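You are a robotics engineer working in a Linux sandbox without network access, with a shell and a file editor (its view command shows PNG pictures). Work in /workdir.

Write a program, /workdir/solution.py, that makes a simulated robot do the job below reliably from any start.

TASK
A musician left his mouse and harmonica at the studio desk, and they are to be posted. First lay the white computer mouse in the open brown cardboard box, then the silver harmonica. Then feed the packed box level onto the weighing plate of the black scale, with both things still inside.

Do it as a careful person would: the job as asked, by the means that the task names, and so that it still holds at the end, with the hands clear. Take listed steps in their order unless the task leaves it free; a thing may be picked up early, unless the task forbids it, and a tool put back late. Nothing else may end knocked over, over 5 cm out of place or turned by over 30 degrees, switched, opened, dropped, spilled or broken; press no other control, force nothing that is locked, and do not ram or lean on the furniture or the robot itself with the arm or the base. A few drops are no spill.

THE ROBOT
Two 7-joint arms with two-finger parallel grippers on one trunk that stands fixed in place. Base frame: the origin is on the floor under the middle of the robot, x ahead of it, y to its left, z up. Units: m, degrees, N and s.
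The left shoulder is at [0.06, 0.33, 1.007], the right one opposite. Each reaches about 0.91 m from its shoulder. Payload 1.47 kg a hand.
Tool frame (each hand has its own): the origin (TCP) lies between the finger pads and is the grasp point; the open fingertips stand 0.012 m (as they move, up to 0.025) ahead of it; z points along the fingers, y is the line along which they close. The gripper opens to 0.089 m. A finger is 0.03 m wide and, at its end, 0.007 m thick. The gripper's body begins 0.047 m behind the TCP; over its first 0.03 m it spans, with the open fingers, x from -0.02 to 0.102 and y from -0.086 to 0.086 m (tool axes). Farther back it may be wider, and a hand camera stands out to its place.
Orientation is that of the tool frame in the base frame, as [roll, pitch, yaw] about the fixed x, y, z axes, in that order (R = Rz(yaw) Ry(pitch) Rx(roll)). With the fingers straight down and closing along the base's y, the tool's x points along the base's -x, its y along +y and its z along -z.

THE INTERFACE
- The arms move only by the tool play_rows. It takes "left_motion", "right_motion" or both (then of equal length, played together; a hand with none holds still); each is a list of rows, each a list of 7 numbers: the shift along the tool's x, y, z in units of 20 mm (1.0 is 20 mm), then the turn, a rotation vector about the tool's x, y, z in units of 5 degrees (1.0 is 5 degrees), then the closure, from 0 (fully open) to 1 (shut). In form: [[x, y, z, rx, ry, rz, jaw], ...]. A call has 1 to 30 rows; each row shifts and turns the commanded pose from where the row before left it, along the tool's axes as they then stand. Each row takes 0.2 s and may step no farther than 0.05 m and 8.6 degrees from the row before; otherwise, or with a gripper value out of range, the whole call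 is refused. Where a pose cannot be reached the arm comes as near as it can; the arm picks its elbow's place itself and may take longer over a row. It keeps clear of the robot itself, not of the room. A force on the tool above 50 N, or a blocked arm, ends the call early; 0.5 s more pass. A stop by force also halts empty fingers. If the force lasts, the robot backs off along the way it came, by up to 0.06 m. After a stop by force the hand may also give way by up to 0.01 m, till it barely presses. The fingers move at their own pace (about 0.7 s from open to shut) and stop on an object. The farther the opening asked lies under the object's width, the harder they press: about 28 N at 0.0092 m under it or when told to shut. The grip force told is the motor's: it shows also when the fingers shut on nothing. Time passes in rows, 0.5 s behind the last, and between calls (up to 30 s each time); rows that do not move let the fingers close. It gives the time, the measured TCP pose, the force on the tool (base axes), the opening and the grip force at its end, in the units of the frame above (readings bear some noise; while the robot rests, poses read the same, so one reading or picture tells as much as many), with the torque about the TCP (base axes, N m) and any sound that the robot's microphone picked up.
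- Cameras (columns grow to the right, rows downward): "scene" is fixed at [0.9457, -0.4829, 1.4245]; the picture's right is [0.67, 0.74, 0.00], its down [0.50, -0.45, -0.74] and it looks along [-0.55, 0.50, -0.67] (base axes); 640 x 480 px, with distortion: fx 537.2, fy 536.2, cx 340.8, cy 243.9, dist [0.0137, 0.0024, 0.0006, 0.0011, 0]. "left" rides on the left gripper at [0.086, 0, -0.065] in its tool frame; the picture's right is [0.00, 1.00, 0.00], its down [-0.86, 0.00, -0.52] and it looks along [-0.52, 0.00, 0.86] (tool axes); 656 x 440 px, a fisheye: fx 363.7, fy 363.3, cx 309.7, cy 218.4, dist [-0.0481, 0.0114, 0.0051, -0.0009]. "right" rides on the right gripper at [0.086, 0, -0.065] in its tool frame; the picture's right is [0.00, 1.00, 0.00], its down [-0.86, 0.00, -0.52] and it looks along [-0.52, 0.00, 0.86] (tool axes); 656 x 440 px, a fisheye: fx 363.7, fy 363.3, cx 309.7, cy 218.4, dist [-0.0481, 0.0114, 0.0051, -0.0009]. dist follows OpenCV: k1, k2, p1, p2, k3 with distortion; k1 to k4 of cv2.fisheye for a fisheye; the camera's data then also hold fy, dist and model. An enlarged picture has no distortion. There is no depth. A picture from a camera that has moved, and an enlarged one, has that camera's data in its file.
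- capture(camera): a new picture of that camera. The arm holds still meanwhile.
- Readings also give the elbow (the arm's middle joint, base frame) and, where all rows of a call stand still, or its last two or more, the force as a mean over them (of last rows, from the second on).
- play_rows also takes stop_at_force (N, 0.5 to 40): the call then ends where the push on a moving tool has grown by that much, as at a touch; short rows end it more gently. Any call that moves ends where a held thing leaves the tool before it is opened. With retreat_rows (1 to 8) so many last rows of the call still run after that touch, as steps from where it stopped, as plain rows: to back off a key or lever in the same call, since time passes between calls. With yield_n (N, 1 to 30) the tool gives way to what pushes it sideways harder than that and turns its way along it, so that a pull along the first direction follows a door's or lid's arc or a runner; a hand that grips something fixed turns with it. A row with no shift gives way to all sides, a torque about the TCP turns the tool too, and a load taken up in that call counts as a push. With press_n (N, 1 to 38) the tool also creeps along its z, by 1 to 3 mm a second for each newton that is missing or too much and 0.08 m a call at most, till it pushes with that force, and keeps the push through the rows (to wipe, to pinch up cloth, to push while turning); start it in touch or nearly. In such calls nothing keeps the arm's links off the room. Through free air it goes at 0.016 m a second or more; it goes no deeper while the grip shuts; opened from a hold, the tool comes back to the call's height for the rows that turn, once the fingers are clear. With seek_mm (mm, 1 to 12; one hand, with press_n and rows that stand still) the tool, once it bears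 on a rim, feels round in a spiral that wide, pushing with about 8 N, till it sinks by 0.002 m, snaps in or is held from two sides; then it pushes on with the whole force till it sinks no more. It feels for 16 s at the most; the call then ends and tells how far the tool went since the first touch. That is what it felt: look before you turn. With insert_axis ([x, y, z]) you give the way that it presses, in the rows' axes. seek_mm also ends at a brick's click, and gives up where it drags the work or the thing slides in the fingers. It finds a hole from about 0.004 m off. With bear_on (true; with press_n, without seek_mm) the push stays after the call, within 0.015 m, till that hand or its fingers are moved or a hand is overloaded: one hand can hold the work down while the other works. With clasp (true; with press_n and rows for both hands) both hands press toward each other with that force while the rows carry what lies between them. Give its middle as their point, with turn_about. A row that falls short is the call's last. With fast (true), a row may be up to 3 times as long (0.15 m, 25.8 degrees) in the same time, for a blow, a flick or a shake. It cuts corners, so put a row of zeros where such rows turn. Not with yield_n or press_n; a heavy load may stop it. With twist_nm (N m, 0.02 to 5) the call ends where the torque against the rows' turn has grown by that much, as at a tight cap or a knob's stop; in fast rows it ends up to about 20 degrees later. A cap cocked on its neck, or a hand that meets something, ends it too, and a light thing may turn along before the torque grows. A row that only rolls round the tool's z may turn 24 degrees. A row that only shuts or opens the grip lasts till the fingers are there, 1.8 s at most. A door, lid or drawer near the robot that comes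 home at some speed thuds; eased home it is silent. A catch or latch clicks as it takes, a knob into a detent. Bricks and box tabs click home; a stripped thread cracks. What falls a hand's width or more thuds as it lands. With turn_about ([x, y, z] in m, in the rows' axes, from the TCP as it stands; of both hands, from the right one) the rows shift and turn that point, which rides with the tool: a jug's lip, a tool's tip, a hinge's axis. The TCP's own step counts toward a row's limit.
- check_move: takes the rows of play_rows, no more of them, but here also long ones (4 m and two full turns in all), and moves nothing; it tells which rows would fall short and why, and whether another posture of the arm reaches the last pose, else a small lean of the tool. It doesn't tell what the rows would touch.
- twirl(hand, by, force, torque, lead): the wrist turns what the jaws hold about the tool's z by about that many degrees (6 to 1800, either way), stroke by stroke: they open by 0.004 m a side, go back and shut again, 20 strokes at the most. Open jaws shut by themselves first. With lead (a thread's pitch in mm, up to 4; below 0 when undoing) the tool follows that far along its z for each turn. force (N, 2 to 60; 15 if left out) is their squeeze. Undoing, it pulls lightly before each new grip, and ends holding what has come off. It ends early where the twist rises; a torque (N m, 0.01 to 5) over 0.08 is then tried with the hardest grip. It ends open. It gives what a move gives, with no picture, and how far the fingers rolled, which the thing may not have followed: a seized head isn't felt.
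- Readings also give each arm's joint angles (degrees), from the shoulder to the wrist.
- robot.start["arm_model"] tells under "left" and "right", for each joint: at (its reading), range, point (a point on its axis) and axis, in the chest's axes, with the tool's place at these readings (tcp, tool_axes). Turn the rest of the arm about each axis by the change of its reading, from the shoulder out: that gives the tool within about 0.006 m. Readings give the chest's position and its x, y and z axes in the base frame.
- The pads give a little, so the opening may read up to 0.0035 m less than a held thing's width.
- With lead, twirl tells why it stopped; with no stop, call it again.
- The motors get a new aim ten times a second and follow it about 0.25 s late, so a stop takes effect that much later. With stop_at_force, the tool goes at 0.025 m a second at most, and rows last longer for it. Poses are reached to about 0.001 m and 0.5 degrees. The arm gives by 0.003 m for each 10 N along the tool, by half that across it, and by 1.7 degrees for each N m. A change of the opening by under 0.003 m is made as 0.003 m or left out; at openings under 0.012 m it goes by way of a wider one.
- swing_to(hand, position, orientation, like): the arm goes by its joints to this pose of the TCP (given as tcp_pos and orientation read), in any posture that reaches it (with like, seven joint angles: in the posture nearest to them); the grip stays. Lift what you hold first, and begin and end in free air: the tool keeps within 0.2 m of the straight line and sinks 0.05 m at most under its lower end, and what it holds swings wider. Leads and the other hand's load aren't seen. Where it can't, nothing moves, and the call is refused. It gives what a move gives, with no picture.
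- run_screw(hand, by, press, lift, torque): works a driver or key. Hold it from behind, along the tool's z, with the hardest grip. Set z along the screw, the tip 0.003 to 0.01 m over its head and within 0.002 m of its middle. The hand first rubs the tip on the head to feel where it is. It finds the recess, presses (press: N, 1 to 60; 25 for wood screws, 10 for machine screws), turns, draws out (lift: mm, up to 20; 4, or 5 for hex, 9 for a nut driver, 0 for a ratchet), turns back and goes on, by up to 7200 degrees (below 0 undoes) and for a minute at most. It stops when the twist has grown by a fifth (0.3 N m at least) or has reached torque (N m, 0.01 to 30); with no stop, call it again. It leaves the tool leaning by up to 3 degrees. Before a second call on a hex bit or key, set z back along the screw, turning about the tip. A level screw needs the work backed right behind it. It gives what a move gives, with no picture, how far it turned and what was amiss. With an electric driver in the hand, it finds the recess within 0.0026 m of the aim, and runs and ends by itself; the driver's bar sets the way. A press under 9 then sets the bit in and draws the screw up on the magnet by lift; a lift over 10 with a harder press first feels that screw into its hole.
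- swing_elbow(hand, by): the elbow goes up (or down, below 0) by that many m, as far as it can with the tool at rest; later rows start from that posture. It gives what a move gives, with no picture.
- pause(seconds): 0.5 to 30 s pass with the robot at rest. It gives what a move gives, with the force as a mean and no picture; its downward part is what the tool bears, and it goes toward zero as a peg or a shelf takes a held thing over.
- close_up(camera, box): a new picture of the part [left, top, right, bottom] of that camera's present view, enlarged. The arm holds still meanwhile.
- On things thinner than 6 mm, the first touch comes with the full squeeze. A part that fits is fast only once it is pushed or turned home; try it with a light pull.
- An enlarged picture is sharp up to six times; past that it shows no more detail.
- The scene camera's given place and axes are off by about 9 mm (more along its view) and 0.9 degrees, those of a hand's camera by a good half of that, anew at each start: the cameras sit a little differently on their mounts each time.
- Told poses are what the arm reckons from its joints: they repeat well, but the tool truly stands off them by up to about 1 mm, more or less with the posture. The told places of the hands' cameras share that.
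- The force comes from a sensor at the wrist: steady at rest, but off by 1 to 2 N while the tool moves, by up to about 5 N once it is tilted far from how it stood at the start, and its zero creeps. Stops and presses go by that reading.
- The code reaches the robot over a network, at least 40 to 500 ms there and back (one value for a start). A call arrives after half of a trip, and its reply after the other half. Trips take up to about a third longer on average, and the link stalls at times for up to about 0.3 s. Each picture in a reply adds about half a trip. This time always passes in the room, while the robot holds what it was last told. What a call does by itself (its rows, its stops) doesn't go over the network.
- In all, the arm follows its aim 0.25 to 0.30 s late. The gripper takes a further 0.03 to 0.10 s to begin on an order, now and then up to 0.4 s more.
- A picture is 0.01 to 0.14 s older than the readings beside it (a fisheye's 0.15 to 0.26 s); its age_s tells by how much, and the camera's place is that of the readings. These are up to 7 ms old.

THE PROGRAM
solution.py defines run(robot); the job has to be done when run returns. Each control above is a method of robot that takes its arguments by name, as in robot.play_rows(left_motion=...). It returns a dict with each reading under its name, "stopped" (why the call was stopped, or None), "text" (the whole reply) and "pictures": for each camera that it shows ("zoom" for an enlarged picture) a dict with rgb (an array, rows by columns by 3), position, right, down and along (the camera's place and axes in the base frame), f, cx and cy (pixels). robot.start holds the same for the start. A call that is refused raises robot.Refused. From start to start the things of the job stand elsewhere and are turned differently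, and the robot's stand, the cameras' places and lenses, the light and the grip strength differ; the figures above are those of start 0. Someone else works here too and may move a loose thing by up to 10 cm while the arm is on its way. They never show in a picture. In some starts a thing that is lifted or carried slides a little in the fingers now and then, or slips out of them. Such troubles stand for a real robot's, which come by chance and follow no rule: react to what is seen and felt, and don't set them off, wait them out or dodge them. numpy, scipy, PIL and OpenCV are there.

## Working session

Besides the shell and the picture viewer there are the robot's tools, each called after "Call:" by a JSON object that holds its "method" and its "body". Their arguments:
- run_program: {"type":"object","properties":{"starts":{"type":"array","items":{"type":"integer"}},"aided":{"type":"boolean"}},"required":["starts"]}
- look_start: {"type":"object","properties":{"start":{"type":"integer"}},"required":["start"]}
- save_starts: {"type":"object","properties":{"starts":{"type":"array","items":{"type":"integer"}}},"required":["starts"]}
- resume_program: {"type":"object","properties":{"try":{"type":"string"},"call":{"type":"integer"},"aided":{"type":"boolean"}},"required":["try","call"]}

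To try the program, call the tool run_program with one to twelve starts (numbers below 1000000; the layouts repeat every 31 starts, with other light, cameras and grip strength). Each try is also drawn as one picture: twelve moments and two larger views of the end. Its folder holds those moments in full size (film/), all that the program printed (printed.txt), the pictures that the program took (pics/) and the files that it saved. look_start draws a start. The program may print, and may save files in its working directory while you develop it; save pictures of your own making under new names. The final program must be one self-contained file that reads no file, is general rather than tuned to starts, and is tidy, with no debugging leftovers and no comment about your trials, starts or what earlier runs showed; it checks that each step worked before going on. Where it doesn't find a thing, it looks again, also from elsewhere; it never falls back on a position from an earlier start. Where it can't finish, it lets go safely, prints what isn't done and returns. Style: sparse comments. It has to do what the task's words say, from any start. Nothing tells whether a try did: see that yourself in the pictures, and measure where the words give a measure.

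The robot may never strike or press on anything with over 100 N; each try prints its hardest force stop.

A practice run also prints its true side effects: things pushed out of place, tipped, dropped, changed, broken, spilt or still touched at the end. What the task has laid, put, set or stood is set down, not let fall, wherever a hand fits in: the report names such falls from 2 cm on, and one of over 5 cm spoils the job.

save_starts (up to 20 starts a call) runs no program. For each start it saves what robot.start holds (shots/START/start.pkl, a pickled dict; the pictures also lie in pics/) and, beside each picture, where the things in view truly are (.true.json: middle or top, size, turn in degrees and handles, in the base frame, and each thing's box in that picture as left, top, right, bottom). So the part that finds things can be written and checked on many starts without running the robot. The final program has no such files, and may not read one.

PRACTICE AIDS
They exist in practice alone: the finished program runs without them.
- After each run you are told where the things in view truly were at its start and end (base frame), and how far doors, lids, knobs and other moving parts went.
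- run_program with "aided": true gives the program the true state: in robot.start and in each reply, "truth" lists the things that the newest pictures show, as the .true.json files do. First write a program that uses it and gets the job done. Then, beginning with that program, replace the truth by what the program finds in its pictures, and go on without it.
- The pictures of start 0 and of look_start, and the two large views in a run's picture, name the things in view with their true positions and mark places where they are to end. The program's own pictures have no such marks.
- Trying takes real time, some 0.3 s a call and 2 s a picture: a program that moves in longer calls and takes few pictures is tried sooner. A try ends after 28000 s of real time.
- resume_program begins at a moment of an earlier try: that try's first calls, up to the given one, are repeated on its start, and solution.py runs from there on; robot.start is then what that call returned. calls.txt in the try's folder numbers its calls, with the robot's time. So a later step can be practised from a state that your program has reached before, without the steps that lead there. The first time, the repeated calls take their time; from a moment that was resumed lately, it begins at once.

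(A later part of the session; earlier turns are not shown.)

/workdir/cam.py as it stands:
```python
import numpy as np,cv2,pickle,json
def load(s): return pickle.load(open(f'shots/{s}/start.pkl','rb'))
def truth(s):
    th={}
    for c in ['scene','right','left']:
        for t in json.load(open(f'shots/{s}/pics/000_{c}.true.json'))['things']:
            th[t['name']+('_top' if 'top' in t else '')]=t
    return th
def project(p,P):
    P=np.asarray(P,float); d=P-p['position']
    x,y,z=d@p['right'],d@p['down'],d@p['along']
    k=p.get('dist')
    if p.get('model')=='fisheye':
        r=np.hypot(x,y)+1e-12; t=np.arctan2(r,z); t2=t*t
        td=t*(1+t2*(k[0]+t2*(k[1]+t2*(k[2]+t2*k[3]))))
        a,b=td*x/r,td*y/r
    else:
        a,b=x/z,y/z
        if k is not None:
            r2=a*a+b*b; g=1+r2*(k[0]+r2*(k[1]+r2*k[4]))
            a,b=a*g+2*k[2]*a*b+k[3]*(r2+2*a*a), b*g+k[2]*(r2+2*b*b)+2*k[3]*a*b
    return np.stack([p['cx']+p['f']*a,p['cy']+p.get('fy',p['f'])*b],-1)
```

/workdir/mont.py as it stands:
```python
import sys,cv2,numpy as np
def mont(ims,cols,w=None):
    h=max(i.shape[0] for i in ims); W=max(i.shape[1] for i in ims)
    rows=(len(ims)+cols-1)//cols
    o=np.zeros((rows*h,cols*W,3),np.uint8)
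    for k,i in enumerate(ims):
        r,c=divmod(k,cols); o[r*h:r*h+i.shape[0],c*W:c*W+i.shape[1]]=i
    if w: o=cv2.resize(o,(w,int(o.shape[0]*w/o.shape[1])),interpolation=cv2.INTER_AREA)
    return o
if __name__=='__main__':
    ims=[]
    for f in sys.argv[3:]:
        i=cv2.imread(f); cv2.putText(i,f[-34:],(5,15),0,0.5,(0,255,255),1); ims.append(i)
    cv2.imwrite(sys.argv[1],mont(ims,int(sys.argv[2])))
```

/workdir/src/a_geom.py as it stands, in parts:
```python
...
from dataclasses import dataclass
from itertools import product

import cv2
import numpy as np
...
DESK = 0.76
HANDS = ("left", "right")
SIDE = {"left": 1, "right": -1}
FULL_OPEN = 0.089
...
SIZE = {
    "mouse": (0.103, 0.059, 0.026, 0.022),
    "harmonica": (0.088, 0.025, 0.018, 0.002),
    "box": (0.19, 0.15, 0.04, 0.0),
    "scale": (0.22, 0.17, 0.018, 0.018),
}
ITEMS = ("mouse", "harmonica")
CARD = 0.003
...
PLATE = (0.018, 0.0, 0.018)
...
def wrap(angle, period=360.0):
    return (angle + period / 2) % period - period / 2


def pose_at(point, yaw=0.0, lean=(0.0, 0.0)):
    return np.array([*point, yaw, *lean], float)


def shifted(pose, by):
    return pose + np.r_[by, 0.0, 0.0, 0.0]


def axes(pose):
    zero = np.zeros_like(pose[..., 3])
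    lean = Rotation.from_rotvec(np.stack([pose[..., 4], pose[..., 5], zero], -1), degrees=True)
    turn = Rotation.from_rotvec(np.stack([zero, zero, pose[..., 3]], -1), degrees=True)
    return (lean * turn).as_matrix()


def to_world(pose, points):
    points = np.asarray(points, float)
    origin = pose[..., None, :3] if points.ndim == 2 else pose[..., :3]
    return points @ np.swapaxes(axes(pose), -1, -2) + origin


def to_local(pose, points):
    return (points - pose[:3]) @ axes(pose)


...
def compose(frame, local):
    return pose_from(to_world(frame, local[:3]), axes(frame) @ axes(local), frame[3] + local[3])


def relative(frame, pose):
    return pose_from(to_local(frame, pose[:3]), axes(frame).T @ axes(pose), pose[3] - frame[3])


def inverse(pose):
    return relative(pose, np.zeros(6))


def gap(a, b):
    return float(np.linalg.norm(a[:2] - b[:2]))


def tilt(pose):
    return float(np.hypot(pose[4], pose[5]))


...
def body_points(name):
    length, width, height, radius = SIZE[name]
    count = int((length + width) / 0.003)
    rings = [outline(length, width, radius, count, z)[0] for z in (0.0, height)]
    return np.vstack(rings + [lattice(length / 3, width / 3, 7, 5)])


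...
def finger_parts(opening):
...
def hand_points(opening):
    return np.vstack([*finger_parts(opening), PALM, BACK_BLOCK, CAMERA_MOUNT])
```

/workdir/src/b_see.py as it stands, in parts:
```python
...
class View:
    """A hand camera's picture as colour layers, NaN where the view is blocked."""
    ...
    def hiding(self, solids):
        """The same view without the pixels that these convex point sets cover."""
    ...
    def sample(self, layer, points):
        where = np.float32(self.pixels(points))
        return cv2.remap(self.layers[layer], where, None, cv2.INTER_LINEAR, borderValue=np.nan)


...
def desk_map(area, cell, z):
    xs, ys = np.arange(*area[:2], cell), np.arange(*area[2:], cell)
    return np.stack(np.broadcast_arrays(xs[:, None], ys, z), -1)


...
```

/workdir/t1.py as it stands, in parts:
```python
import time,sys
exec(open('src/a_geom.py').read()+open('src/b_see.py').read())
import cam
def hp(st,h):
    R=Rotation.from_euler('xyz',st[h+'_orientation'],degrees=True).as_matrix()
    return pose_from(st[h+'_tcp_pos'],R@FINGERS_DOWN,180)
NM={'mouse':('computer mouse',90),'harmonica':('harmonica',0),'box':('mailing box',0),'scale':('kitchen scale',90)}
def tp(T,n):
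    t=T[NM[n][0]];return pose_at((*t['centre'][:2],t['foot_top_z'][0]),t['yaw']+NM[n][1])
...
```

View /workdir/v/a.png

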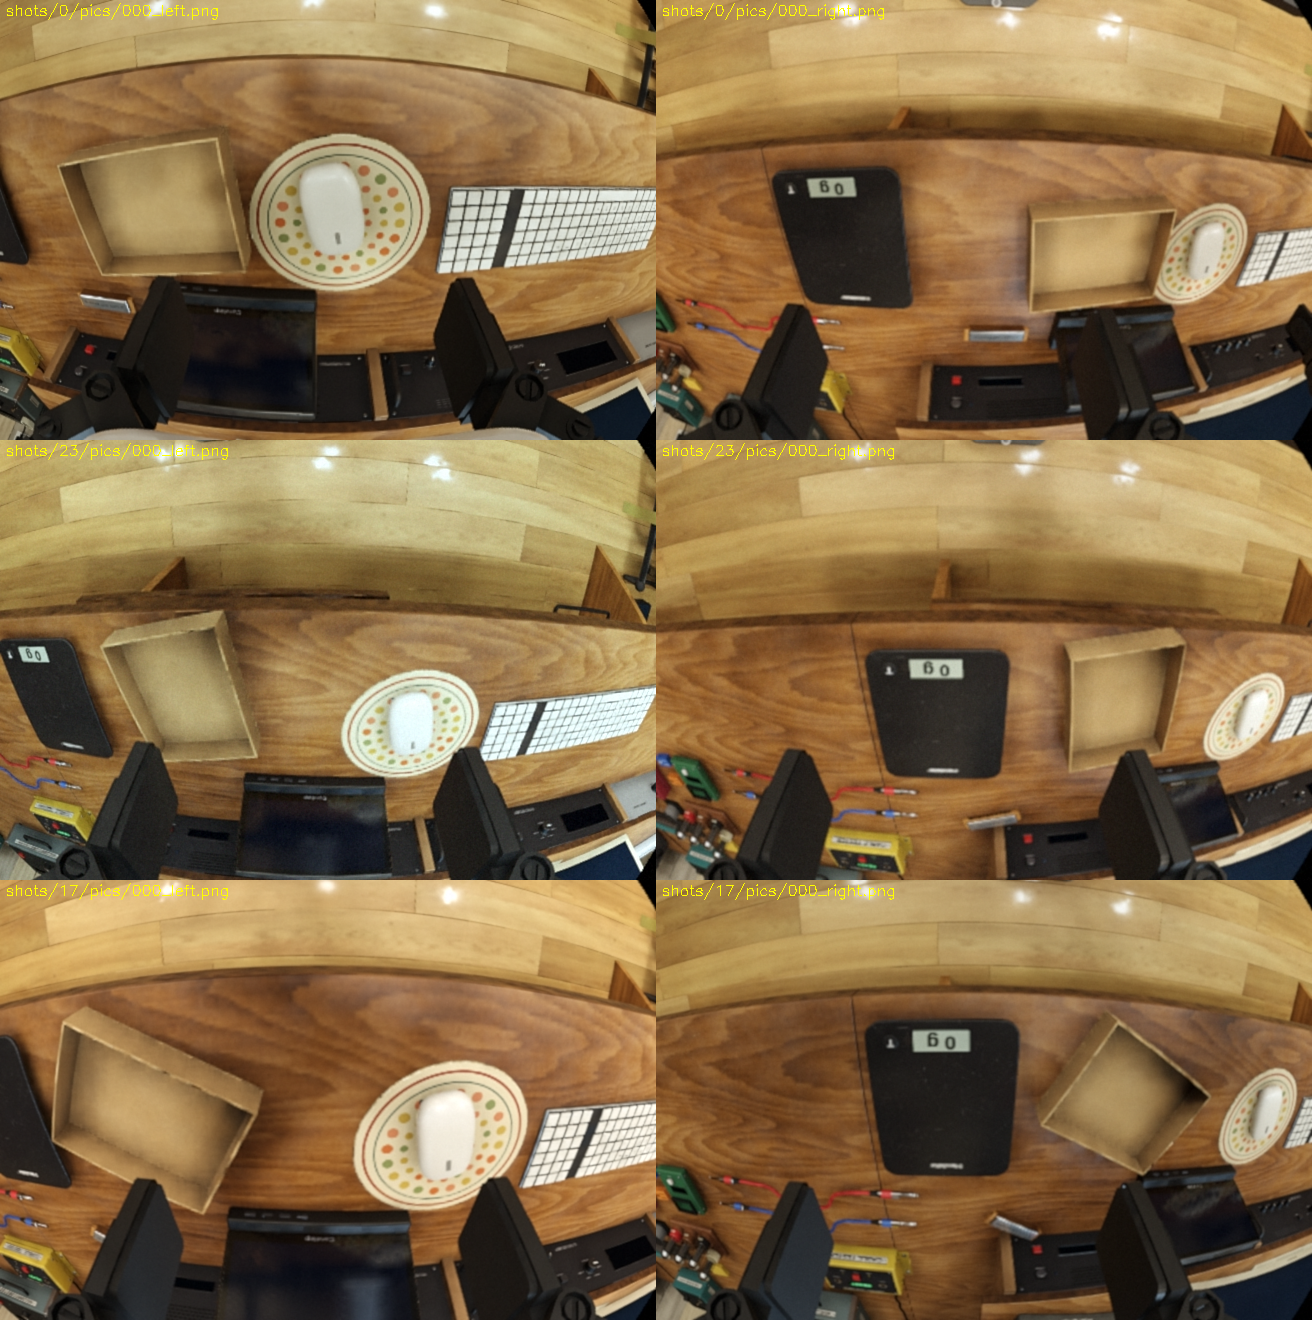

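```bash
cd /workdir && cat > t2.py <<'EOF'
import time,sys
exec(open('t1.py').read().split("if __name__")[0])
from mont import mont
def wall_profile(views):
    grid=desk_map((0.4,1.1,-0.6,0.7),0.002,DESK)
    votes=[]
    for v in views:
        light=v.sample('light',grid);warm=v.sample('warm',grid)
        wood=(light>-0.7)&(warm>0.5);dark=(light<-0.9)
        step=np.nan_to_num(light[:-4]-light[4:])
        votes.append(step.clip(0,1.5)*wood[:-4]*dark[4:])
    return grid[2:-2,0,0],np.max(votes,0).sum(1)*0.002
ims=[]
for s in range(31):
    st=cam.load(s);T=cam.truth(s);vs=[]
    for h in HANDS:
        p=st['pictures'][h];H=hp(st,h)
        vs.append(View(p).hiding([to_world(H,f) for f in finger_parts(.089)]))
    x,e=wall_profile(vs);e=cv2.blur(e[:,None],(1,7))[:,0]
    dx=T['kitchen scale']['centre'][0]-.55;dy=T['kitchen scale']['centre'][1]+.25
    pk=[i for i in range(1,len(e)-1) if e[i]==e[max(0,i-10):i+10].max() and e[i]>.05]
    print(s,round(dx,2),round(dy,2),[(round(x[i]-dx,3).item(),round(e[i].item(),2)) for i in pk])
EOF
python3 t2.py
```

```text
0 0.0 0.0 [(0.454, 0.05), (0.672, 0.08), (0.812, 0.1), (0.834, 0.13)]
1 0.0 -0.05 [(0.676, 0.15), (0.808, 0.1), (0.968, 0.07)]
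2 0.0 0.0 [(0.444, 0.06), (0.682, 0.14), (0.822, 0.16)]
3 -0.05 -0.05 [(0.67, 0.14), (0.806, 0.25)]
4 -0.05 -0.05 [(0.684, 0.12), (0.82, 0.17), (0.822, 0.17), (0.954, 0.05)]
5 -0.05 -0.05 [(0.68, 0.14), (0.818, 0.21)]
6 0.0 -0.05 [(0.676, 0.09), (0.808, 0.15)]
7 -0.05 -0.05 [(0.682, 0.12), (0.822, 0.23)]
8 0.0 -0.05 [(0.69, 0.08), (0.824, 0.21)]
9 -0.05 -0.1 [(0.682, 0.13), (0.824, 0.18)]
10 -0.05 -0.05 [(0.676, 0.09), (0.818, 0.21)]
11 0.0 -0.05 [(0.444, 0.08), (0.68, 0.16), (0.81, 0.12)]
12 0.0 -0.05 [(0.678, 0.14), (0.812, 0.26)]
13 0.0 -0.05 [(0.45, 0.06), (0.678, 0.11), (0.812, 0.32)]
14 0.0 0.0 [(0.444, 0.06), (0.682, 0.13), (0.82, 0.2)]
15 0.0 -0.1 [(0.692, 0.1), (0.826, 0.1)]
16 0.0 0.0 [(0.446, 0.06), (0.678, 0.1), (0.818, 0.11)]
17 0.0 0.0 [(0.45, 0.06), (0.688, 0.12), (0.832, 0.14)]
18 0.0 -0.05 [(0.446, 0.07), (0.68, 0.11), (0.822, 0.19)]
19 0.0 -0.1 [(0.45, 0.06), (0.68, 0.14), (0.814, 0.23)]
20 -0.05 0.0 [(0.678, 0.14), (0.816, 0.15)]
21 0.0 -0.05 [(0.67, 0.08), (0.802, 0.09), (0.804, 0.09), (0.806, 0.09), (0.83, 0.08)]
22 -0.05 -0.05 [(0.686, 0.12), (0.83, 0.23)]
23 0.05 0.1 [(0.45, 0.06), (0.69, 0.08), (0.84, 0.1)]
24 0.0 -0.05 [(0.448, 0.06), (0.68, 0.13), (0.818, 0.22)]
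25 -0.05 -0.1 [(0.686, 0.13), (0.828, 0.27)]
26 -0.2 -0.05 [(0.686, 0.12), (0.822, 0.27)]
27 0.0 -0.05 [(0.446, 0.07), (0.684, 0.18), (0.832, 0.1)]
28 0.0 -0.05 [(0.678, 0.13), (0.812, 0.13)]
29 -0.05 -0.1 [(0.674, 0.11), (0.822, 0.18)]
30 0.0 -0.05 [(0.454, 0.05), (0.686, 0.12), (0.826, 0.18)]
```

```bash
cd /workdir && cat > src/c_plan.py <<'EOF'


# ---------------------------------------------------------------- planning

OPENING = {"mouse": 0.078, "harmonica": 0.042, "box": 0.024}
HELD_WIDTH = {"mouse": 0.059, "harmonica": 0.025, "box": CARD}
FLOOR_GAP = {"mouse": 0.007, "harmonica": 0.004, "box": 0.009}
CARRY_HEIGHT = {"mouse": DESK + 0.053, "harmonica": DESK + 0.053, "box": DESK + 0.04}
HAND_POINTS = {name: hand_points(opening) for name, opening in OPENING.items()}
SHUT_HAND = hand_points(0.0)
OPEN_HAND = hand_points(FULL_OPEN)
BODY_POINTS = {name: body_points(name) for name in OPENING}
TRAVEL_HEIGHT = 0.98
HOVER = 0.09
LONGEST_STRETCH = 0.636
LEAST_ROOM = 0.003


def from_shoulder(side, point):
    return point - (0.06, 0.33 * SIDE[side], 1.007)


def bearing(side, pose):
    x, y, _ = from_shoulder(side, pose[:3])
    return np.degrees(np.arctan2(y, x))


def unwound(side, pose):
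    """The same pose with the yaw that twists the wrist least."""
    ahead = bearing(side, pose)
    return pose_at(pose[:3], ahead + wrap(pose[3] - ahead), pose[4:])


def stretch(side, pose):
    """The distance from the shoulder to the wrist."""
    up = axes(pose)[:, 2]
    arm = from_shoulder(side, pose[:3] + 0.247 * up)
    return np.hypot(arm @ up, np.linalg.norm(np.cross(arm, up)) - 0.076)


def raised(side, pose, height):
    """The pose brought up to a height, and drawn in if the arm would not reach it there."""
    pose = shifted(pose, (0, 0, max(height - pose[2], 0)))
    inward = -from_shoulder(side, pose[:3]) * (1, 1, 0)
    for _ in range(40):
        if stretch(side, pose) > LONGEST_STRETCH:
            pose = shifted(pose, 0.004 * inward / np.linalg.norm(inward))
    return pose


def strain(side, pose):
    reach, twist = stretch(side, pose), abs(pose[3] - bearing(side, pose))
    if reach > LONGEST_STRETCH or twist > 172:
        return np.inf
    return 25 * max(reach - 0.6, 0) + max(twist - 140, 0) / 30


def crowding(room):
    return np.inf if room < LEAST_ROOM else (max(0.02 - room, 0) / 0.009) ** 2


def along(waypoints, step, turn):
    """Poses that lead through the waypoints in steps no larger than these."""
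    poses = [waypoints[0]]
    for a, b in zip(waypoints, waypoints[1:]):
        span = max(np.linalg.norm((b - a)[:3]) / step, np.linalg.norm((b - a)[3:]) / turn)
        poses += list(np.linspace(a, b, int(span) + 2)[1:])
    return np.array(poses)


def viewpoint(side, place, target):
    """The hand pose at a place from which its camera faces the target."""
    away = np.subtract(place, target)
    slant = np.degrees(np.arctan2(np.hypot(*away[:2]) + 0.086, away[2] + 0.065)) - 31
    upright = unwound(side, pose_at(place, np.degrees(np.arctan2(away[1], away[0]))))
    return compose(upright, pose_at((0, 0, 0), 0, (0, np.clip(slant, -10, 25))))


def grips(name):
    """Hand poses in the thing's frame, each with the cost of choosing it."""
    if name == "box":
        length, width = np.subtract(SIZE["box"][:2], CARD) / 2
        spots = [(u, s * width, 0, abs(u) * 20) for u in (-0.024, -0.012, 0, 0.012, 0.024)
                 for s in (1, -1)]
        spots += [(s * length, v, 90, 1.5 + abs(v) * 20) for v in (-0.02, 0, 0.02)
                  for s in (1, -1)]
        leans = [(0, 0), (0, 12), (0, -12)]
    else:
        reach = (0.012,) if name == "mouse" else (0.012, 0.024)
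        spots = [(u, 0, 0, abs(u) * 40) for u in (0, *reach, *np.negative(reach))]
        leans = list(product((0,) if name == "mouse" else (0, 12, -12), (0, 12, -12, 24, -24)))
    pads = np.vstack(finger_parts(HELD_WIDTH[name])[::2])
    options = []
    for (x, y, yaw, cost), flip, (roll, pitch) in product(spots, (0, 180), leans):
        turned = compose(pose_at((x, y, 0), yaw + flip), pose_at((0, 0, 0), 0, (roll, pitch)))
        tips = to_world(turned, (0, 0, -0.015)) - turned[:3]
        lift = FLOOR_GAP[name] - to_world(turned, pads)[:, 2].min()
        options.append((shifted(turned, (-tips[0], -tips[1], lift)),
                        cost + (pitch / 20) ** 2 + abs(roll) / 6))
    return options


GRIPS = {name: grips(name) for name in OPENING}


class Block:
    """An upright prism with rounded corners, as an obstacle."""

    def __init__(self, pose, length, width, height, radius=0.0):
        self.origin, self.frame = pose[:3], axes(pose)
        self.core = np.array([length, width]) / 2 - radius
        self.height, self.radius = height, radius

    def distance(self, points):
        x, y, z = np.moveaxis((points - self.origin) @ self.frame, -1, 0)
        x, y, z = np.abs(x) - self.core[0], np.abs(y) - self.core[1], z - self.height
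        side = np.hypot(x.clip(0), y.clip(0)) + np.maximum(x, y).clip(None, 0) - self.radius
        return np.hypot(side.clip(0), z.clip(0)) + np.maximum(side, z).clip(None, 0)


def room(points, blocks):
    return min(block.distance(points).min() for block in blocks)


def over(pose, name, frame, margin=0.0):
    """Whether a pose's origin lies within the outline of the named thing."""
    return bool(np.all(np.abs(to_local(frame, pose[:3])[:2])
                       < np.divide(SIZE[name][:2], 2) + margin))


@dataclass
class Hold:
    side: str
    grip: np.ndarray
    cost: float


class Layout:
    """What is known of the desk, and the moves that fit into it."""

    def __init__(self):
        self.things = {}
        self.back = None
        self.clutter = []

    def blocks(self, *without):
        found = [Block(pose_at((self.back + 0.49, 0, DESK)), 1.0, 4.0, 1.0), *self.clutter]
        for name, pose in self.things.items():
            if name in without:
                continue
            if name != "box":
                found.append(Block(pose, *SIZE[name]))
                continue
            length, width, height, _ = SIZE["box"]
            for s in (0.5, -0.5):
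                found += [Block(compose(pose, pose_at((s * (length - CARD), 0, 0))),
                                CARD, width, height),
                          Block(compose(pose, pose_at((0, s * (width - CARD), 0))),
                                length, CARD, height)]
        return found

    def resting(self, name, pose):
        """The pose brought down on whatever lies under its middle."""
        for base, height in (("box", CARD), ("scale", SIZE["scale"][2])):
            frame = self.things.get(base)
            if name not in (base, "scale") and frame is not None and over(pose, base, frame):
                local = relative(frame, pose)
                return compose(frame, pose_at((*local[:2], height), local[3]))
        return pose_at((*pose[:2], DESK), pose[3])

    def in_box(self, name):
        if name not in self.things or "box" not in self.things:
            return False
        corners = to_local(self.things["box"], to_world(self.things[name], BODY_POINTS[name]))
        return bool(np.all(np.abs(corners[:, :2]) < np.divide(SIZE["box"][:2], 2) + 0.004))

    def box_on_plate(self):
        if "box" not in self.things or "scale" not in self.things:
            return False
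        local = relative(self.things["scale"], self.things["box"])
        return (gap(local, np.array(PLATE)) < 0.016 and abs(wrap(local[3] - 90, 180)) < 15
                and tilt(local) < 3)

    def goals(self, name):
        """Where the thing is to go. The box lies across the scale, clear of its button."""
        if name == "box":
            return [compose(self.things["scale"], pose_at(PLATE, yaw)) for yaw in (90, -90)]
        places = (0.028, -0.028) if name == "mouse" else (0.044, -0.044, 0.0)
        slots = [pose_at((u, 0, CARD), yaw) for u in places for yaw in (90, -90)]
        if name == "harmonica":
            slots += [pose_at((0, v, CARD), yaw) for v in (0.03, -0.03) for yaw in (0, 180)]
        blocks = self.blocks(name)
        poses = [compose(self.things["box"], slot) for slot in slots]
        return [pose for pose in poses if room(to_world(pose, BODY_POINTS[name]), blocks) > 0.005]

    def spots_around(self, name):
        """Free places at and near the thing's own, the nearest first."""
        pose, blocks = self.things[name], self.blocks(*self.load(name))
        turns = np.radians(np.arange(0, 360, 22.5))
        ring = np.c_[np.cos(turns), np.sin(turns), 0 * turns]
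        spots = [pose] + [shifted(pose, r * way) for r in (0.025, 0.045, 0.07, 0.1) for way in ring]
        return [spot for spot in spots if spot[0] > self.back - 0.36
                and room(to_world(spot, BODY_POINTS[name]), blocks) > 0.004]

    def load(self, name):
        return (name, *filter(self.in_box, ITEMS)) if name == "box" else (name,)

    def approach(self, side, grasp):
        """The way down to a grasp from the height of travel."""
        hover = raised(side, grasp, grasp[2] + HOVER)
        return [raised(side, grasp, TRAVEL_HEIGHT), hover, shifted(grasp, (0, 0, 0.04)), grasp]

    def holds(self, name, pose):
        """The ways to take the thing at this pose, the best first."""
        blocks, found = self.blocks(name), []
        for grip, cost in GRIPS[name]:
            grasp = compose(pose, grip)
            efforts = {side: strain(side, unwound(side, grasp)) for side in HANDS}
            if min(efforts.values()) < np.inf:
                cost += crowding(room(to_world(grasp, HAND_POINTS[name]), blocks))
                found += [Hold(side, grip, cost + effort) for side, effort in efforts.items()]
        return sorted((hold for hold in found if hold.cost < np.inf), key=lambda hold: hold.cost)

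    def deliveries(self, name, hold, start, goals):
        """The hand poses that set the thing down at these goals, each with its cost."""
        blocks, found = self.blocks(*self.load(name)), []
        for goal in goals:
            end = compose(goal, hold.grip)
            end[3] = start[3] + wrap(end[3] - start[3])
            cost = strain(hold.side, end) + abs(end[3] - start[3]) / 120 + 4 * gap(start, end)
            if cost < np.inf:
                cost += crowding(room(to_world(end, HAND_POINTS[name]), blocks))
                found.append((cost, end))
        return sorted((pair for pair in found if pair[0] < np.inf), key=lambda pair: pair[0])

    def carry_route(self, name, hold, start, end):
        """Waypoints that take the thing just clear of everything to above its goal, or None."""
        blocks, held = self.blocks(*self.load(name)), inverse(hold.grip)
        points = np.vstack([HAND_POINTS[name], to_world(held, BODY_POINTS[name])])
        crossed = [Block(pose, *SIZE[other]) for other, pose in self.things.items()
                   if other not in self.load(name)]
        tops = [(block.origin + block.frame[:, 2] * block.height)[2] for block in crossed]
        rise = max(max(tops) - DESK - SIZE["box"][2], 0) if name != "box" else 0

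        def lifted(pose, height):
            lowest = to_world(compose(pose, held), BODY_POINTS[name])[:, 2].min()
            return shifted(pose, (0, 0, max(height - lowest, 0)))

        best = (LEAST_ROOM, None)
        for extra in (0.0, 0.015, 0.035):
            a, b = (lifted(pose, CARRY_HEIGHT[name] + rise + extra) for pose in (start, end))
            for shares in product((0.5, 0, 1), repeat=3):
                via = a + (b - a) * (*shares[:2], 0.5, *[shares[2]] * 3)
                if shares[0] + shares[1] != 1:
                    continue
                poses = along([a, via, b], 0.015, 6)
                free = min(room(to_world(poses, points), blocks), 0.008)
                if free > best[0] and max(stretch(hold.side, p) for p in poses) < 0.644:
                    best = (free, [a, via, b])
                if best[0] >= 0.008:
                    return best[1]
        return best[1]

    def plan_transfer(self, name):
        """The best hold by which the thing can be taken and also delivered, or None."""
        pose, goals, options = self.things[name], self.goals(name), []
        for hold in self.holds(name, pose)[:40]:
            start = unwound(hold.side, compose(pose, hold.grip))
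            options += [(hold.cost + cost, hold, start, end)
                        for cost, end in self.deliveries(name, hold, start, goals)[:2]]
        blocks = self.blocks(name)
        for _, hold, start, end in sorted(options, key=lambda option: option[0])[:12]:
            way_in = along(self.approach(hold.side, start), 0.015, 6)
            if (room(to_world(way_in, HAND_POINTS[name]), blocks) >= LEAST_ROOM
                    and self.carry_route(name, hold, start, end)):
                return hold
        return None

    def plan_drag(self, name):
        """A hand pose on the thing's top and a shift that brings it into the open, or None."""
        pose, blocks, body = self.things[name], self.blocks(name), BODY_POINTS[name]
        tightest = min(room(to_world(pose, body), blocks), LEAST_ROOM) - 0.001
        options = []
        for spot in self.spots_around(name):
            if gap(spot, pose) > 0 and room(to_world(along([pose, spot], 0.01, 6), body),
                                            blocks) > tightest:
                options += [(hold.cost + 15 * gap(spot, pose), spot[:3] - pose[:3])
                            for hold in self.holds(name, spot)[:1]]
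        for _, shift in sorted(options, key=lambda option: option[0])[:6]:
            cost, side, touch = min(self.touches(name, shift), key=lambda option: option[0])
            if cost < np.inf:
                return side, touch, shift
        return None

    def touches(self, name, shift):
        """Poses of a shut hand with its lowest tip on the thing's top, for a drag by this shift."""
        pose, blocks = self.things[name], self.blocks(name)
        for side, lean, yaw, u in product(HANDS, (0, 15, 25, 35), range(-165, 166, 15),
                                          (0, 0.02, -0.02)):
            ahead = np.radians(bearing(side, pose))
            touch = pose_at((0, 0, 0), np.degrees(ahead) + yaw,
                            (lean * np.sin(ahead), -lean * np.cos(ahead)))
            points = to_world(touch, SHUT_HAND)
            tip = points[points[:, 2] < points[:, 2].min() + 0.001].mean(0)
            touch[:3] = to_world(pose, (u, 0, SIZE[name][2])) - tip
            ends = np.array([touch, shifted(touch, shift)])
            cost = max(strain(side, end) for end in ends) + (lean / 30) ** 2 + 30 * abs(u)
            if cost < np.inf:
                cost += crowding(room(to_world(ends, SHUT_HAND), blocks))
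            yield cost, side, touch
EOF
cat > t3.py <<'EOF'
import time,sys
exec(open('t1.py').read().split("if __name__")[0]+open('src/c_plan.py').read())
def lay(s):
    T=cam.truth(s);L=Layout();L.things={n:tp(T,n) for n in NM};dx=T['kitchen scale']['centre'][0]-.55
    L.back=.818+dx;m=T['small video monitor'];L.clutter=[Block(pose_at((*m['centre'][:2],DESK),m['yaw']),.215+.012,.075+.02,.165)]
    return L
def sim(L,out):
    for n in ('mouse','harmonica','box'):
        for k in range(3):
            t=time.time();h=L.plan_transfer(n)
            if h: break
            d=L.plan_drag(n) if n!='box' else None
            if not d: out.append(f'{n[0]} FAIL');return False
            out.append(f'DRAG {n[0]} {d[0][0]} {(d[2][:2]*100).round().tolist()} lean{tilt(d[1]):.0f} {time.time()-t:.1f}s');L.things[n]=shifted(L.things[n],d[2])
        else: out.append('FAIL3');return False
        st=unwound(h.side,compose(L.things[n],h.grip))
        for c,end in L.deliveries(n,h,st,L.goals(n)):
            r=L.carry_route(n,h,st,end)
            if r: break
        out.append(f'{n[0]}:{h.side[0]} u{h.grip[0]*1000:.0f} l{h.grip[4]:.0f},{h.grip[5]:.0f} c{h.cost:.1f}+{c:.1f} d{end[3]-st[3]:.0f} z{(r[0][2]-st[2])*1000:.0f} {time.time()-t:.1f}s')
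        L.things[n]=compose(end,inverse(h.grip))
    return True
if __name__=='__main__':
  print(len(SHUT_HAND),{k:len(v) for k,v in GRIPS.items()})
  for s in range(31):
    out=[];sim(lay(s),out);print(s,' | '.join(out))
EOF
time python3 t3.py
```

```text
1118 {'mouse': 30, 'harmonica': 150, 'box': 96}
0 m:l u-3 l0,-12 c0.4+1.5 d-7 z50 0.1s | h:r u-6 l0,-24 c1.9+3.4 d-83 z53 0.3s | b:r u94 l0,0 c1.7+3.0 d-5 z40 0.1s
1 m:l u-3 l0,-12 c0.4+2.5 d-73 z50 0.1s | h:r u0 l0,0 c0.0+3.0 d22 z53 0.2s | b:r u94 l0,0 c2.0+2.9 d61 z40 0.1s
2 m:l u0 l0,0 c0.3+2.1 d-28 z50 0.2s | h:r u0 l0,0 c0.0+2.8 d43 z53 0.2s | b:r u-94 l0,0 c1.7+2.8 d16 z40 0.1s
3 m:l u-3 l0,-12 c0.4+1.8 d-12 z50 0.2s | h:r u24 l0,0 c1.3+2.4 d-17 z53 0.2s | b:r u94 l0,0 c1.7+2.7 d0 z40 0.1s
4 m:l u0 l0,0 c0.3+2.4 d51 z50 0.2s | h:r u0 l0,0 c0.0+3.4 d-77 z53 0.2s | b:r u94 l0,0 c1.7+3.0 d117 z40 0.1s
5 m:l u0 l0,0 c0.3+1.9 d14 z50 0.2s | h:l u-6 l-0,-24 c2.3+2.9 d20 z53 0.2s | b:r u94 l0,0 c1.7+2.9 d-26 z40 0.1s
6 m:l u-3 l0,-12 c0.4+1.7 d-10 z50 0.1s | h:r u27 l0,12 c2.7+3.4 d-72 z53 0.2s | b:r u94 l0,0 c1.7+2.8 d-2 z40 0.1s
7 m:l u0 l0,0 c0.3+1.8 d21 z50 0.2s | h:r u-3 l0,-12 c0.6+3.1 d-30 z53 0.2s | b:r u-24 l0,0 c2.0+3.0 d-33 z40 0.1sTraceback (most recent call last):
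  File "/workdir/t3.py", line 26, in <module>
    out=[];sim(lay(s),out);print(s,' | '.join(out))
               ~~~^^^
  File "/workdir/t3.py", line 5, in lay
    L.back=.818+dx;m=T['small video monitor'];L.clutter=[Block(pose_at((*m['centre'][:2],DESK),m['yaw']),.215+.012,.075+.02,.165)]
                     ~^^^^^^^^^^^^^^^^^^^^^^^
KeyError: 'small video monitor'

real	0m4.347s
user	0m4.357s
sys	0m0.142s
```

```bash
cd /workdir && sed -i "s/m=T\['small video monitor'\]/m=dict(centre=[.717+dx,.402+T['kitchen scale']['centre'][1]],yaw=-92)/" t3.py && time python3 t3.py
```

```text
1118 {'mouse': 30, 'harmonica': 150, 'box': 96}
0 m:l u-3 l0,-12 c0.4+1.5 d-7 z50 0.1s | h:r u-6 l0,-24 c1.9+3.4 d-83 z53 0.3s | b:r u94 l0,0 c1.7+3.0 d-5 z40 0.1s
1 m:l u0 l0,0 c0.3+2.5 d-73 z50 0.3s | h:r u0 l0,0 c0.0+3.0 d22 z53 0.2s | b:r u94 l0,0 c2.0+2.9 d61 z40 0.1s
2 m:l u0 l0,0 c0.3+2.1 d-28 z50 0.2s | h:r u0 l0,0 c0.0+2.8 d43 z53 0.2s | b:r u-94 l0,0 c1.7+2.8 d16 z40 0.1s
3 m:l u-3 l0,-12 c0.4+1.8 d-12 z50 0.1s | h:r u24 l0,0 c1.3+2.4 d-17 z53 0.2s | b:r u94 l0,0 c1.7+2.7 d0 z40 0.1s
4 m:l u0 l0,0 c0.3+2.4 d51 z50 0.2s | h:r u0 l0,0 c0.0+3.4 d-77 z53 0.2s | b:r u94 l0,0 c1.7+3.0 d117 z40 0.1s
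5 m:l u0 l0,0 c0.3+1.9 d14 z50 0.2s | h:l u-6 l-0,-24 c2.3+2.9 d20 z53 0.2s | b:r u94 l0,0 c1.7+2.9 d-26 z40 0.1s
6 m:l u0 l0,0 c0.3+1.7 d-10 z50 0.2s | h:r u27 l0,12 c2.7+3.4 d-72 z53 0.2s | b:r u94 l0,0 c1.7+2.8 d-2 z40 0.1s
7 m:l u0 l0,0 c0.3+1.8 d21 z50 0.2s | h:r u-3 l0,-12 c0.6+3.1 d-30 z53 0.2s | b:r u-24 l0,0 c2.0+3.0 d-33 z40 0.1s
8 m:l u0 l0,0 c0.3+2.3 d44 z50 0.2s | h:r u18 l0,24 c2.0+3.3 d54 z53 0.1s | b:r u24 l0,0 c2.0+2.8 d-56 z40 0.1s
9 m:l u0 l0,0 c0.3+1.9 d35 z50 0.2s | h:r u3 l0,12 c0.7+3.3 d-88 z53 0.3s | b:r u24 l0,0 c2.0+3.0 d-47 z40 0.1s
10 m:l u-3 l0,-12 c0.4+1.7 d-18 z50 0.1s | h:r u0 l0,0 c0.4+2.9 d12 z53 0.2s | b:r u94 l0,0 c1.7+2.9 d6 z40 0.1s
11 m:l u0 l0,0 c0.3+2.4 d51 z50 0.2s | h:r u18 l0,24 c1.9+3.3 d56 z53 0.1s | b:r u-94 l0,0 c1.7+3.0 d117 z40 0.1s
12 m:l u0 l0,0 c0.3+2.0 d-16 z85 0.5s | DRAG h r [0.0, -5.0] lean25 1.6s | h:r u0 l0,0 c0.2+2.9 d17 z53 0.2s | b:r u-94 l0,0 c1.7+2.5 d4 z40 0.1s
13 m:l u0 l0,0 c0.3+1.9 d-28 z50 0.2s | h:r u-3 l0,-12 c1.1+3.5 d87 z53 0.2s | b:r u-94 l0,0 c1.7+3.0 d16 z40 0.1s
14 m:l u0 l0,0 c0.3+2.4 d66 z50 0.1s | h:r u24 l12,0 c3.4+4.1 d110 z53 0.2s | b:r u-94 l0,0 c1.7+3.3 d-78 z40 0.1s
15 m:l u-3 l0,-12 c0.4+1.7 d-11 z50 0.1s | h:r u-30 l0,-24 c2.8+3.7 d63 z53 0.2s | b:r u-94 l0,0 c1.7+2.8 d-1 z40 0.1s
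16 m:l u0 l0,0 c0.3+2.2 d58 z50 0.1s | h:r u-27 l-0,-12 c1.6+3.1 d24 z53 0.5s | b:r u-24 l0,0 c2.0+3.2 d-70 z40 0.1s
17 m:l u0 l0,0 c0.3+2.2 d-41 z85 0.4s | DRAG h r [-5.0, 0.0] lean25 2.4s | h:r u-3 l-0,-12 c0.4+3.4 d94 z53 0.2s | b:r u94 l0,0 c1.7+2.9 d29 z40 0.1s
18 m:l u0 l0,0 c0.3+2.6 d66 z50 0.2s | h:r u30 l0,24 c3.6+3.2 d66 z53 0.1s | b:r u94 l0,0 c1.7+2.9 d102 z40 0.1s
19 m:l u0 l0,0 c0.3+2.4 d77 z50 0.2s | h:r u0 l0,0 c0.0+2.9 d35 z53 0.2s | b:r u-94 l0,0 c1.7+3.3 d-89 z40 0.1s
20 m:l u0 l0,0 c0.3+2.3 d-67 z50 0.3s | h:r u15 l0,12 c2.0+3.1 d-19 z53 0.6s | b:l u94 l0,0 c2.0+3.0 d55 z40 0.1s
21 m:l u0 l0,0 c0.3+2.0 d-45 z85 0.3s | h:r u0 l0,0 c0.0+2.7 d-19 z53 0.2s | b:r u94 l0,0 c1.7+3.2 d33 z40 0.3s
22 m:l u0 l0,0 c0.3+2.3 d78 z50 0.2s | h:r u0 l0,0 c0.0+3.2 d30 z53 0.3s | b:r u94 l0,0 c1.7+3.4 d-90 z40 0.1s
23 m:l u0 l0,0 c0.3+2.6 d87 z50 0.1s | DRAG h r [-7.0, -7.0] lean35 1.3s | h:r u0 l12,0 c2.1+4.9 d172 z53 0.2s | b:r u-94 l0,0 c1.7+3.2 d-99 z40 0.1s
24 m:l u-3 l0,-12 c0.4+1.8 d-12 z50 0.1s | h:r u15 l0,12 c0.9+2.7 d55 z53 0.2s | b:r u94 l0,0 c1.7+2.7 d0 z40 0.1s
25 m:l u0 l0,0 c0.3+1.7 d14 z50 0.2s | h:r u15 l0,12 c1.0+3.2 d-42 z53 0.2s | b:r u94 l0,0 c1.7+3.1 d-26 z40 0.1s
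26 m:r u0 l0,0 c0.3+2.6 d68 z50 0.2s | DRAG h r [-4.0, -2.0] lean25 4.4s | h:r u3 l0,12 c0.4+2.8 d24 z53 0.2s | b:l u94 l0,0 c1.7+2.9 d100 z40 0.1s
27 m:l u0 l0,0 c0.3+2.1 d-31 z85 0.4s | h:r u0 l0,0 c0.2+3.2 d92 z53 0.2s | b:r u-94 l0,0 c1.7+2.7 d19 z40 0.1s
28 m:l u0 l0,0 c0.3+1.9 d-22 z50 0.2s | DRAG h r [-7.0, 0.0] lean25 4.8s | h:r u3 l0,12 c0.4+3.0 d-47 z53 0.2s | b:r u-94 l0,0 c1.7+2.9 d10 z40 0.1s
29 m:l u0 l0,0 c0.3+2.1 d-18 z85 0.5s | h:r u-15 l-0,-12 c1.4+3.6 d133 z53 0.3s | b:r u24 l0,0 c2.0+2.5 d6 z40 0.1s
30 m:l u0 l0,0 c0.3+1.7 d-15 z50 0.2s | h:r u-3 l-0,-12 c1.4+2.9 d-9 z53 0.2s | b:r u-94 l0,0 c1.7+2.8 d3 z40 0.1s
real	0m31.595s
user	0m30.618s
sys	0m1.040s
```

```bash
cd /workdir && python3 - <<'EOF'
s=open('src/c_plan.py').read()
a=s.index("    def deliveries(");b=s.index("    def plan_drag(")
s=s[:a]+'''    def deliveries(self, name, hold, start, goals):
        """The hand poses that set the thing down at these goals, each with its cost."""
        blocks = self.blocks(*self.load(name))
        for goal in goals:
            end = compose(goal, hold.grip)
            end[3] = start[3] + wrap(end[3] - start[3])
            cost = strain(hold.side, end) + abs(end[3] - start[3]) / 120 + 4 * gap(start, end)
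            if cost < np.inf:
                cost += crowding(room(to_world(end, HAND_POINTS[name]), blocks))
            yield cost, end

    def carry_route(self, name, hold, start, end):
        """The cost and the waypoints of a carry that passes low over everything."""
        blocks, held = self.blocks(*self.load(name)), inverse(hold.grip)
        body = to_world(held, BODY_POINTS[name])
        points = np.vstack([HAND_POINTS[name], body])
        best = (np.inf, None)
        for extra, corner, turned in product((0, 0.015, 0.035), (0.5, 0, 1), (0.5, 0, 1)):
            cost = 80 * extra + 0.1 * (corner != 0.5) + 0.1 * (turned != 0.5)
            if cost >= best[0]:
                continue
            height = CARRY_HEIGHT[name] + extra
            a, b = (shifted(pose, (0, 0, max(height - to_world(pose, body)[:, 2].min(), 0)))
                    for pose in (start, end))
            route = [a, a + (b - a) * (corner, 1 - corner, 0.5, turned, turned, turned), b]
            poses = along(route, 0.015, 6)
            if max(stretch(hold.side, pose) for pose in poses) < LONGEST_STRETCH + 0.008:
                cost += crowding(room(to_world(poses, points), blocks), 0.012)
                best = min(best, (cost, route), key=first)
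        return best

    def plan_carry(self, name, options):
        """The cheapest of these (cost, hold, start, end) with its route, or None."""
        least, best = np.inf, None
        for cost, hold, start, end in sorted(options, key=first)[:14]:
            if cost < least:
                extra, route = self.carry_route(name, hold, start, end)
                if cost + extra < least:
                    least, best = cost + extra, Carry(hold, route, end)
        return best

    def plan_transfer(self, name):
        """The best way to take the thing and bring it to its goal, or None."""
        pose, goals, blocks, options = self.things[name], self.goals(name), self.blocks(name), []
        for hold in self.holds(name, pose)[:24]:
            start = unwound(hold.side, compose(pose, hold.grip))
            way_in = along(approach(hold.side, start), 0.03, 6)
            if room(to_world(way_in, HAND_POINTS[name]), blocks) >= LEAST_ROOM:
                options += [(hold.cost + cost, hold, start, end)
                            for cost, end in self.deliveries(name, hold, start, goals)]
        return self.plan_carry(name, options)

    def plan_delivery(self, name, hold, start, goals):
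        return self.plan_carry(name, [(cost, hold, start, end)
                                      for cost, end in self.deliveries(name, hold, start, goals)])

'''+s[b:]
a=s.index("    def approach(");b=s.index("    def holds(")
s=s[:a]+s[b:]
s=s.replace('''def strain(side''','''def approach(side, grasp):
    """The way down to a grasp from the height of travel."""
    hover = raised(side, grasp, grasp[2] + HOVER)
    return [raised(side, grasp, TRAVEL_HEIGHT), hover, shifted(grasp, (0, 0, 0.04)), grasp]


def strain(side''')
s=s.replace('''def crowding(room):
    return np.inf if room < LEAST_ROOM else (max(0.02 - room, 0) / 0.009) ** 2''','''def crowding(free, ample=0.02):
    return np.inf if free < LEAST_ROOM else 5 * max(1 - free / ample, 0) ** 2''')
s=s.replace("key=lambda option: option[0]","key=first")
s=s.replace('''class Layout:''','''@dataclass
class Carry:
    hold: Hold
    route: list
    end: np.ndarray


class Layout:''')
s=s.replace('''LEAST_ROOM = 0.003
''','''LEAST_ROOM = 0.003
first = itemgetter(0)
''')
open('src/c_plan.py','w').write(s)
s=open('src/a_geom.py').read()
s=s.replace("from itertools import product\n","from itertools import product\nfrom operator import itemgetter\n")
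open('src/a_geom.py','w').write(s)
s=open('t3.py').read()
s=s.replace("h=L.plan_transfer(n)","P=h=L.plan_transfer(n)")
a=s.index("        st=unwound");b=s.index("        out.append(f'{n[0]}:{h.side")
s=s[:a]+"        h=P.hold;st=unwound(h.side,compose(L.things[n],h.grip));end=P.end;r=P.route;c=0\n"+s[b:]
s=s.replace("+{c:.1f}","")
open('t3.py','w').write(s)
EOF
time python3 t3.py | cut -c1-170
```

```text
1118 {'mouse': 30, 'harmonica': 150, 'box': 96}
0 m:l u-3 l0,-12 c0.4 d-7 z50 0.3s | h:r u-6 l0,-24 c1.9 d-83 z53 0.5s | b:r u94 l0,0 c1.7 d-5 z40 0.2s
1 m:l u-3 l0,-12 c0.4 d-73 z50 0.3s | h:r u0 l0,0 c0.0 d22 z53 0.3s | b:r u94 l0,0 c2.0 d61 z40 0.2s
2 m:l u-3 l0,-12 c0.4 d-28 z50 0.3s | h:r u0 l0,0 c0.0 d43 z53 0.3s | b:r u-94 l0,0 c1.7 d16 z40 0.2s
3 m:l u-3 l0,-12 c0.4 d-12 z50 0.3s | h:r u24 l0,0 c1.3 d-17 z53 0.3s | b:r u94 l0,0 c1.7 d0 z40 0.2s
4 m:l u0 l0,0 c0.3 d51 z50 0.3s | h:r u0 l0,0 c0.0 d-77 z53 0.3s | b:r u94 l0,0 c1.7 d117 z40 0.2s
5 m:l u0 l0,0 c0.3 d14 z50 0.3s | h:l u-6 l-0,-24 c2.3 d20 z53 0.3s | b:r u94 l0,0 c1.7 d-26 z40 0.2s
6 m:l u-3 l0,-12 c0.4 d-10 z50 0.3s | h:r u27 l0,12 c2.7 d-72 z53 0.4s | b:r u94 l0,0 c1.7 d-2 z40 0.2s
7 m:l u0 l0,0 c0.3 d21 z50 0.3s | h:r u-3 l0,-12 c0.6 d-30 z53 0.3s | b:r u-24 l0,0 c2.0 d-33 z40 0.2s
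8 m:l u0 l0,0 c0.3 d44 z50 0.3s | h:r u18 l0,24 c2.0 d54 z53 0.2s | b:r u24 l0,0 c2.0 d-56 z40 0.2s
9 m:l u0 l0,0 c0.3 d35 z50 0.3s | h:r u3 l0,12 c0.7 d-88 z53 0.4s | b:r u24 l0,0 c2.0 d-47 z40 0.2s
10 m:l u-3 l0,-12 c0.4 d-18 z50 0.2s | h:r u0 l0,0 c0.4 d12 z53 0.3s | b:r u94 l0,0 c1.7 d6 z40 0.2s
11 m:l u0 l0,0 c0.3 d51 z50 0.4s | h:r u18 l0,24 c1.9 d56 z53 0.2s | b:r u-94 l0,0 c1.7 d117 z40 0.2s
12 m:l u-3 l0,-12 c0.4 d-16 z50 0.5s | DRAG h r [0.0, -5.0] lean25 1.7s | h:r u0 l0,0 c0.2 d17 z53 0.3s | b:r u-94 l0,0 c1.7 d4 z40 0.2s
13 m:l u-3 l0,-12 c0.4 d-28 z50 0.3s | h:r u-3 l0,-12 c1.2 d-93 z53 0.3s | b:r u-94 l0,0 c1.7 d16 z40 0.2s
14 m:l u0 l0,0 c0.3 d66 z50 0.3s | h:r u24 l12,0 c3.4 d110 z53 0.4s | b:r u-94 l0,0 c1.7 d-78 z40 0.2s
15 m:l u-3 l0,-12 c0.4 d-11 z50 0.2s | h:r u-30 l0,-24 c2.8 d63 z53 0.4s | b:r u-94 l0,0 c1.7 d-1 z40 0.2s
16 m:l u0 l0,0 c0.3 d58 z50 0.3s | h:r u-27 l-0,-12 c1.6 d24 z53 0.3s | b:r u-24 l0,0 c2.0 d-70 z40 0.2s
17 m:l u-3 l0,-12 c0.4 d-41 z50 0.4s | DRAG h r [-5.0, 0.0] lean25 2.1s | h:r u-3 l-0,-12 c0.4 d94 z53 0.3s | b:r u94 l0,0 c1.7 d29 z40 0.2s
18 m:l u0 l0,0 c0.3 d66 z50 0.3s | h:r u30 l0,24 c3.6 d66 z53 0.1s | b:r u94 l0,0 c1.7 d102 z40 0.2s
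19 m:l u0 l0,0 c0.4 d77 z50 0.3s | h:r u0 l0,0 c0.0 d35 z53 0.3s | b:r u-94 l0,0 c1.7 d-89 z40 0.2s
20 m:l u-3 l0,-12 c0.4 d-67 z50 0.3s | h:r u15 l0,12 c2.0 d-19 z53 0.5s | b:l u94 l0,0 c2.0 d55 z40 0.2s
21 m:l u-3 l0,-12 c0.4 d-45 z50 0.3s | h:r u0 l0,0 c0.0 d-19 z53 0.3s | b:r u94 l0,0 c1.7 d33 z40 0.9s
22 m:l u0 l0,0 c0.3 d78 z50 0.2s | h:r u0 l0,0 c0.0 d30 z53 0.4s | b:r u-24 l0,0 c2.0 d90 z40 0.2s
23 m:l u0 l0,0 c0.3 d87 z50 0.3s | DRAG h r [-7.0, -7.0] lean35 1.1s | h:r u0 l12,0 c2.1 d172 z53 0.3s | b:r u-94 l0,0 c1.7 d-99 z40 0.2s
24 m:l u-3 l0,-12 c0.4 d-12 z50 0.2s | h:r u15 l0,12 c0.9 d55 z53 0.3s | b:r u94 l0,0 c1.7 d0 z40 0.2s
25 m:l u0 l0,0 c0.3 d14 z50 0.3s | h:r u15 l0,12 c1.0 d-42 z53 0.3s | b:r u94 l0,0 c1.7 d-26 z40 0.2s
26 m:l u0 l0,0 c0.3 d68 z50 0.4s | DRAG h r [-4.0, -2.0] lean25 3.8s | h:r u3 l0,12 c0.4 d24 z53 0.3s | b:l u94 l0,0 c1.7 d100 z40 0.2s
27 m:l u-3 l0,-12 c0.4 d-31 z50 0.3s | h:r u0 l0,0 c0.2 d92 z53 0.2s | b:r u-94 l0,0 c1.7 d19 z40 0.2s
28 m:l u-3 l0,-12 c0.4 d-22 z50 0.3s | DRAG h r [-7.0, 0.0] lean25 3.9s | h:r u3 l0,12 c0.4 d-47 z53 0.2s | b:r u-94 l0,0 c1.7 d10 z40 0.2s
29 m:l u0 l0,0 c0.3 d-18 z50 0.4s | h:r u-15 l-0,-12 c1.4 d133 z53 0.3s | b:r u24 l0,0 c2.0 d6 z40 0.2s
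30 m:l u-3 l0,-12 c0.4 d-15 z50 0.3s | h:r u-3 l-0,-12 c1.4 d-9 z53 0.2s | b:r u-94 l0,0 c1.7 d3 z40 0.2s
real	0m38.357s
user	0m37.766s
sys	0m0.686s
```

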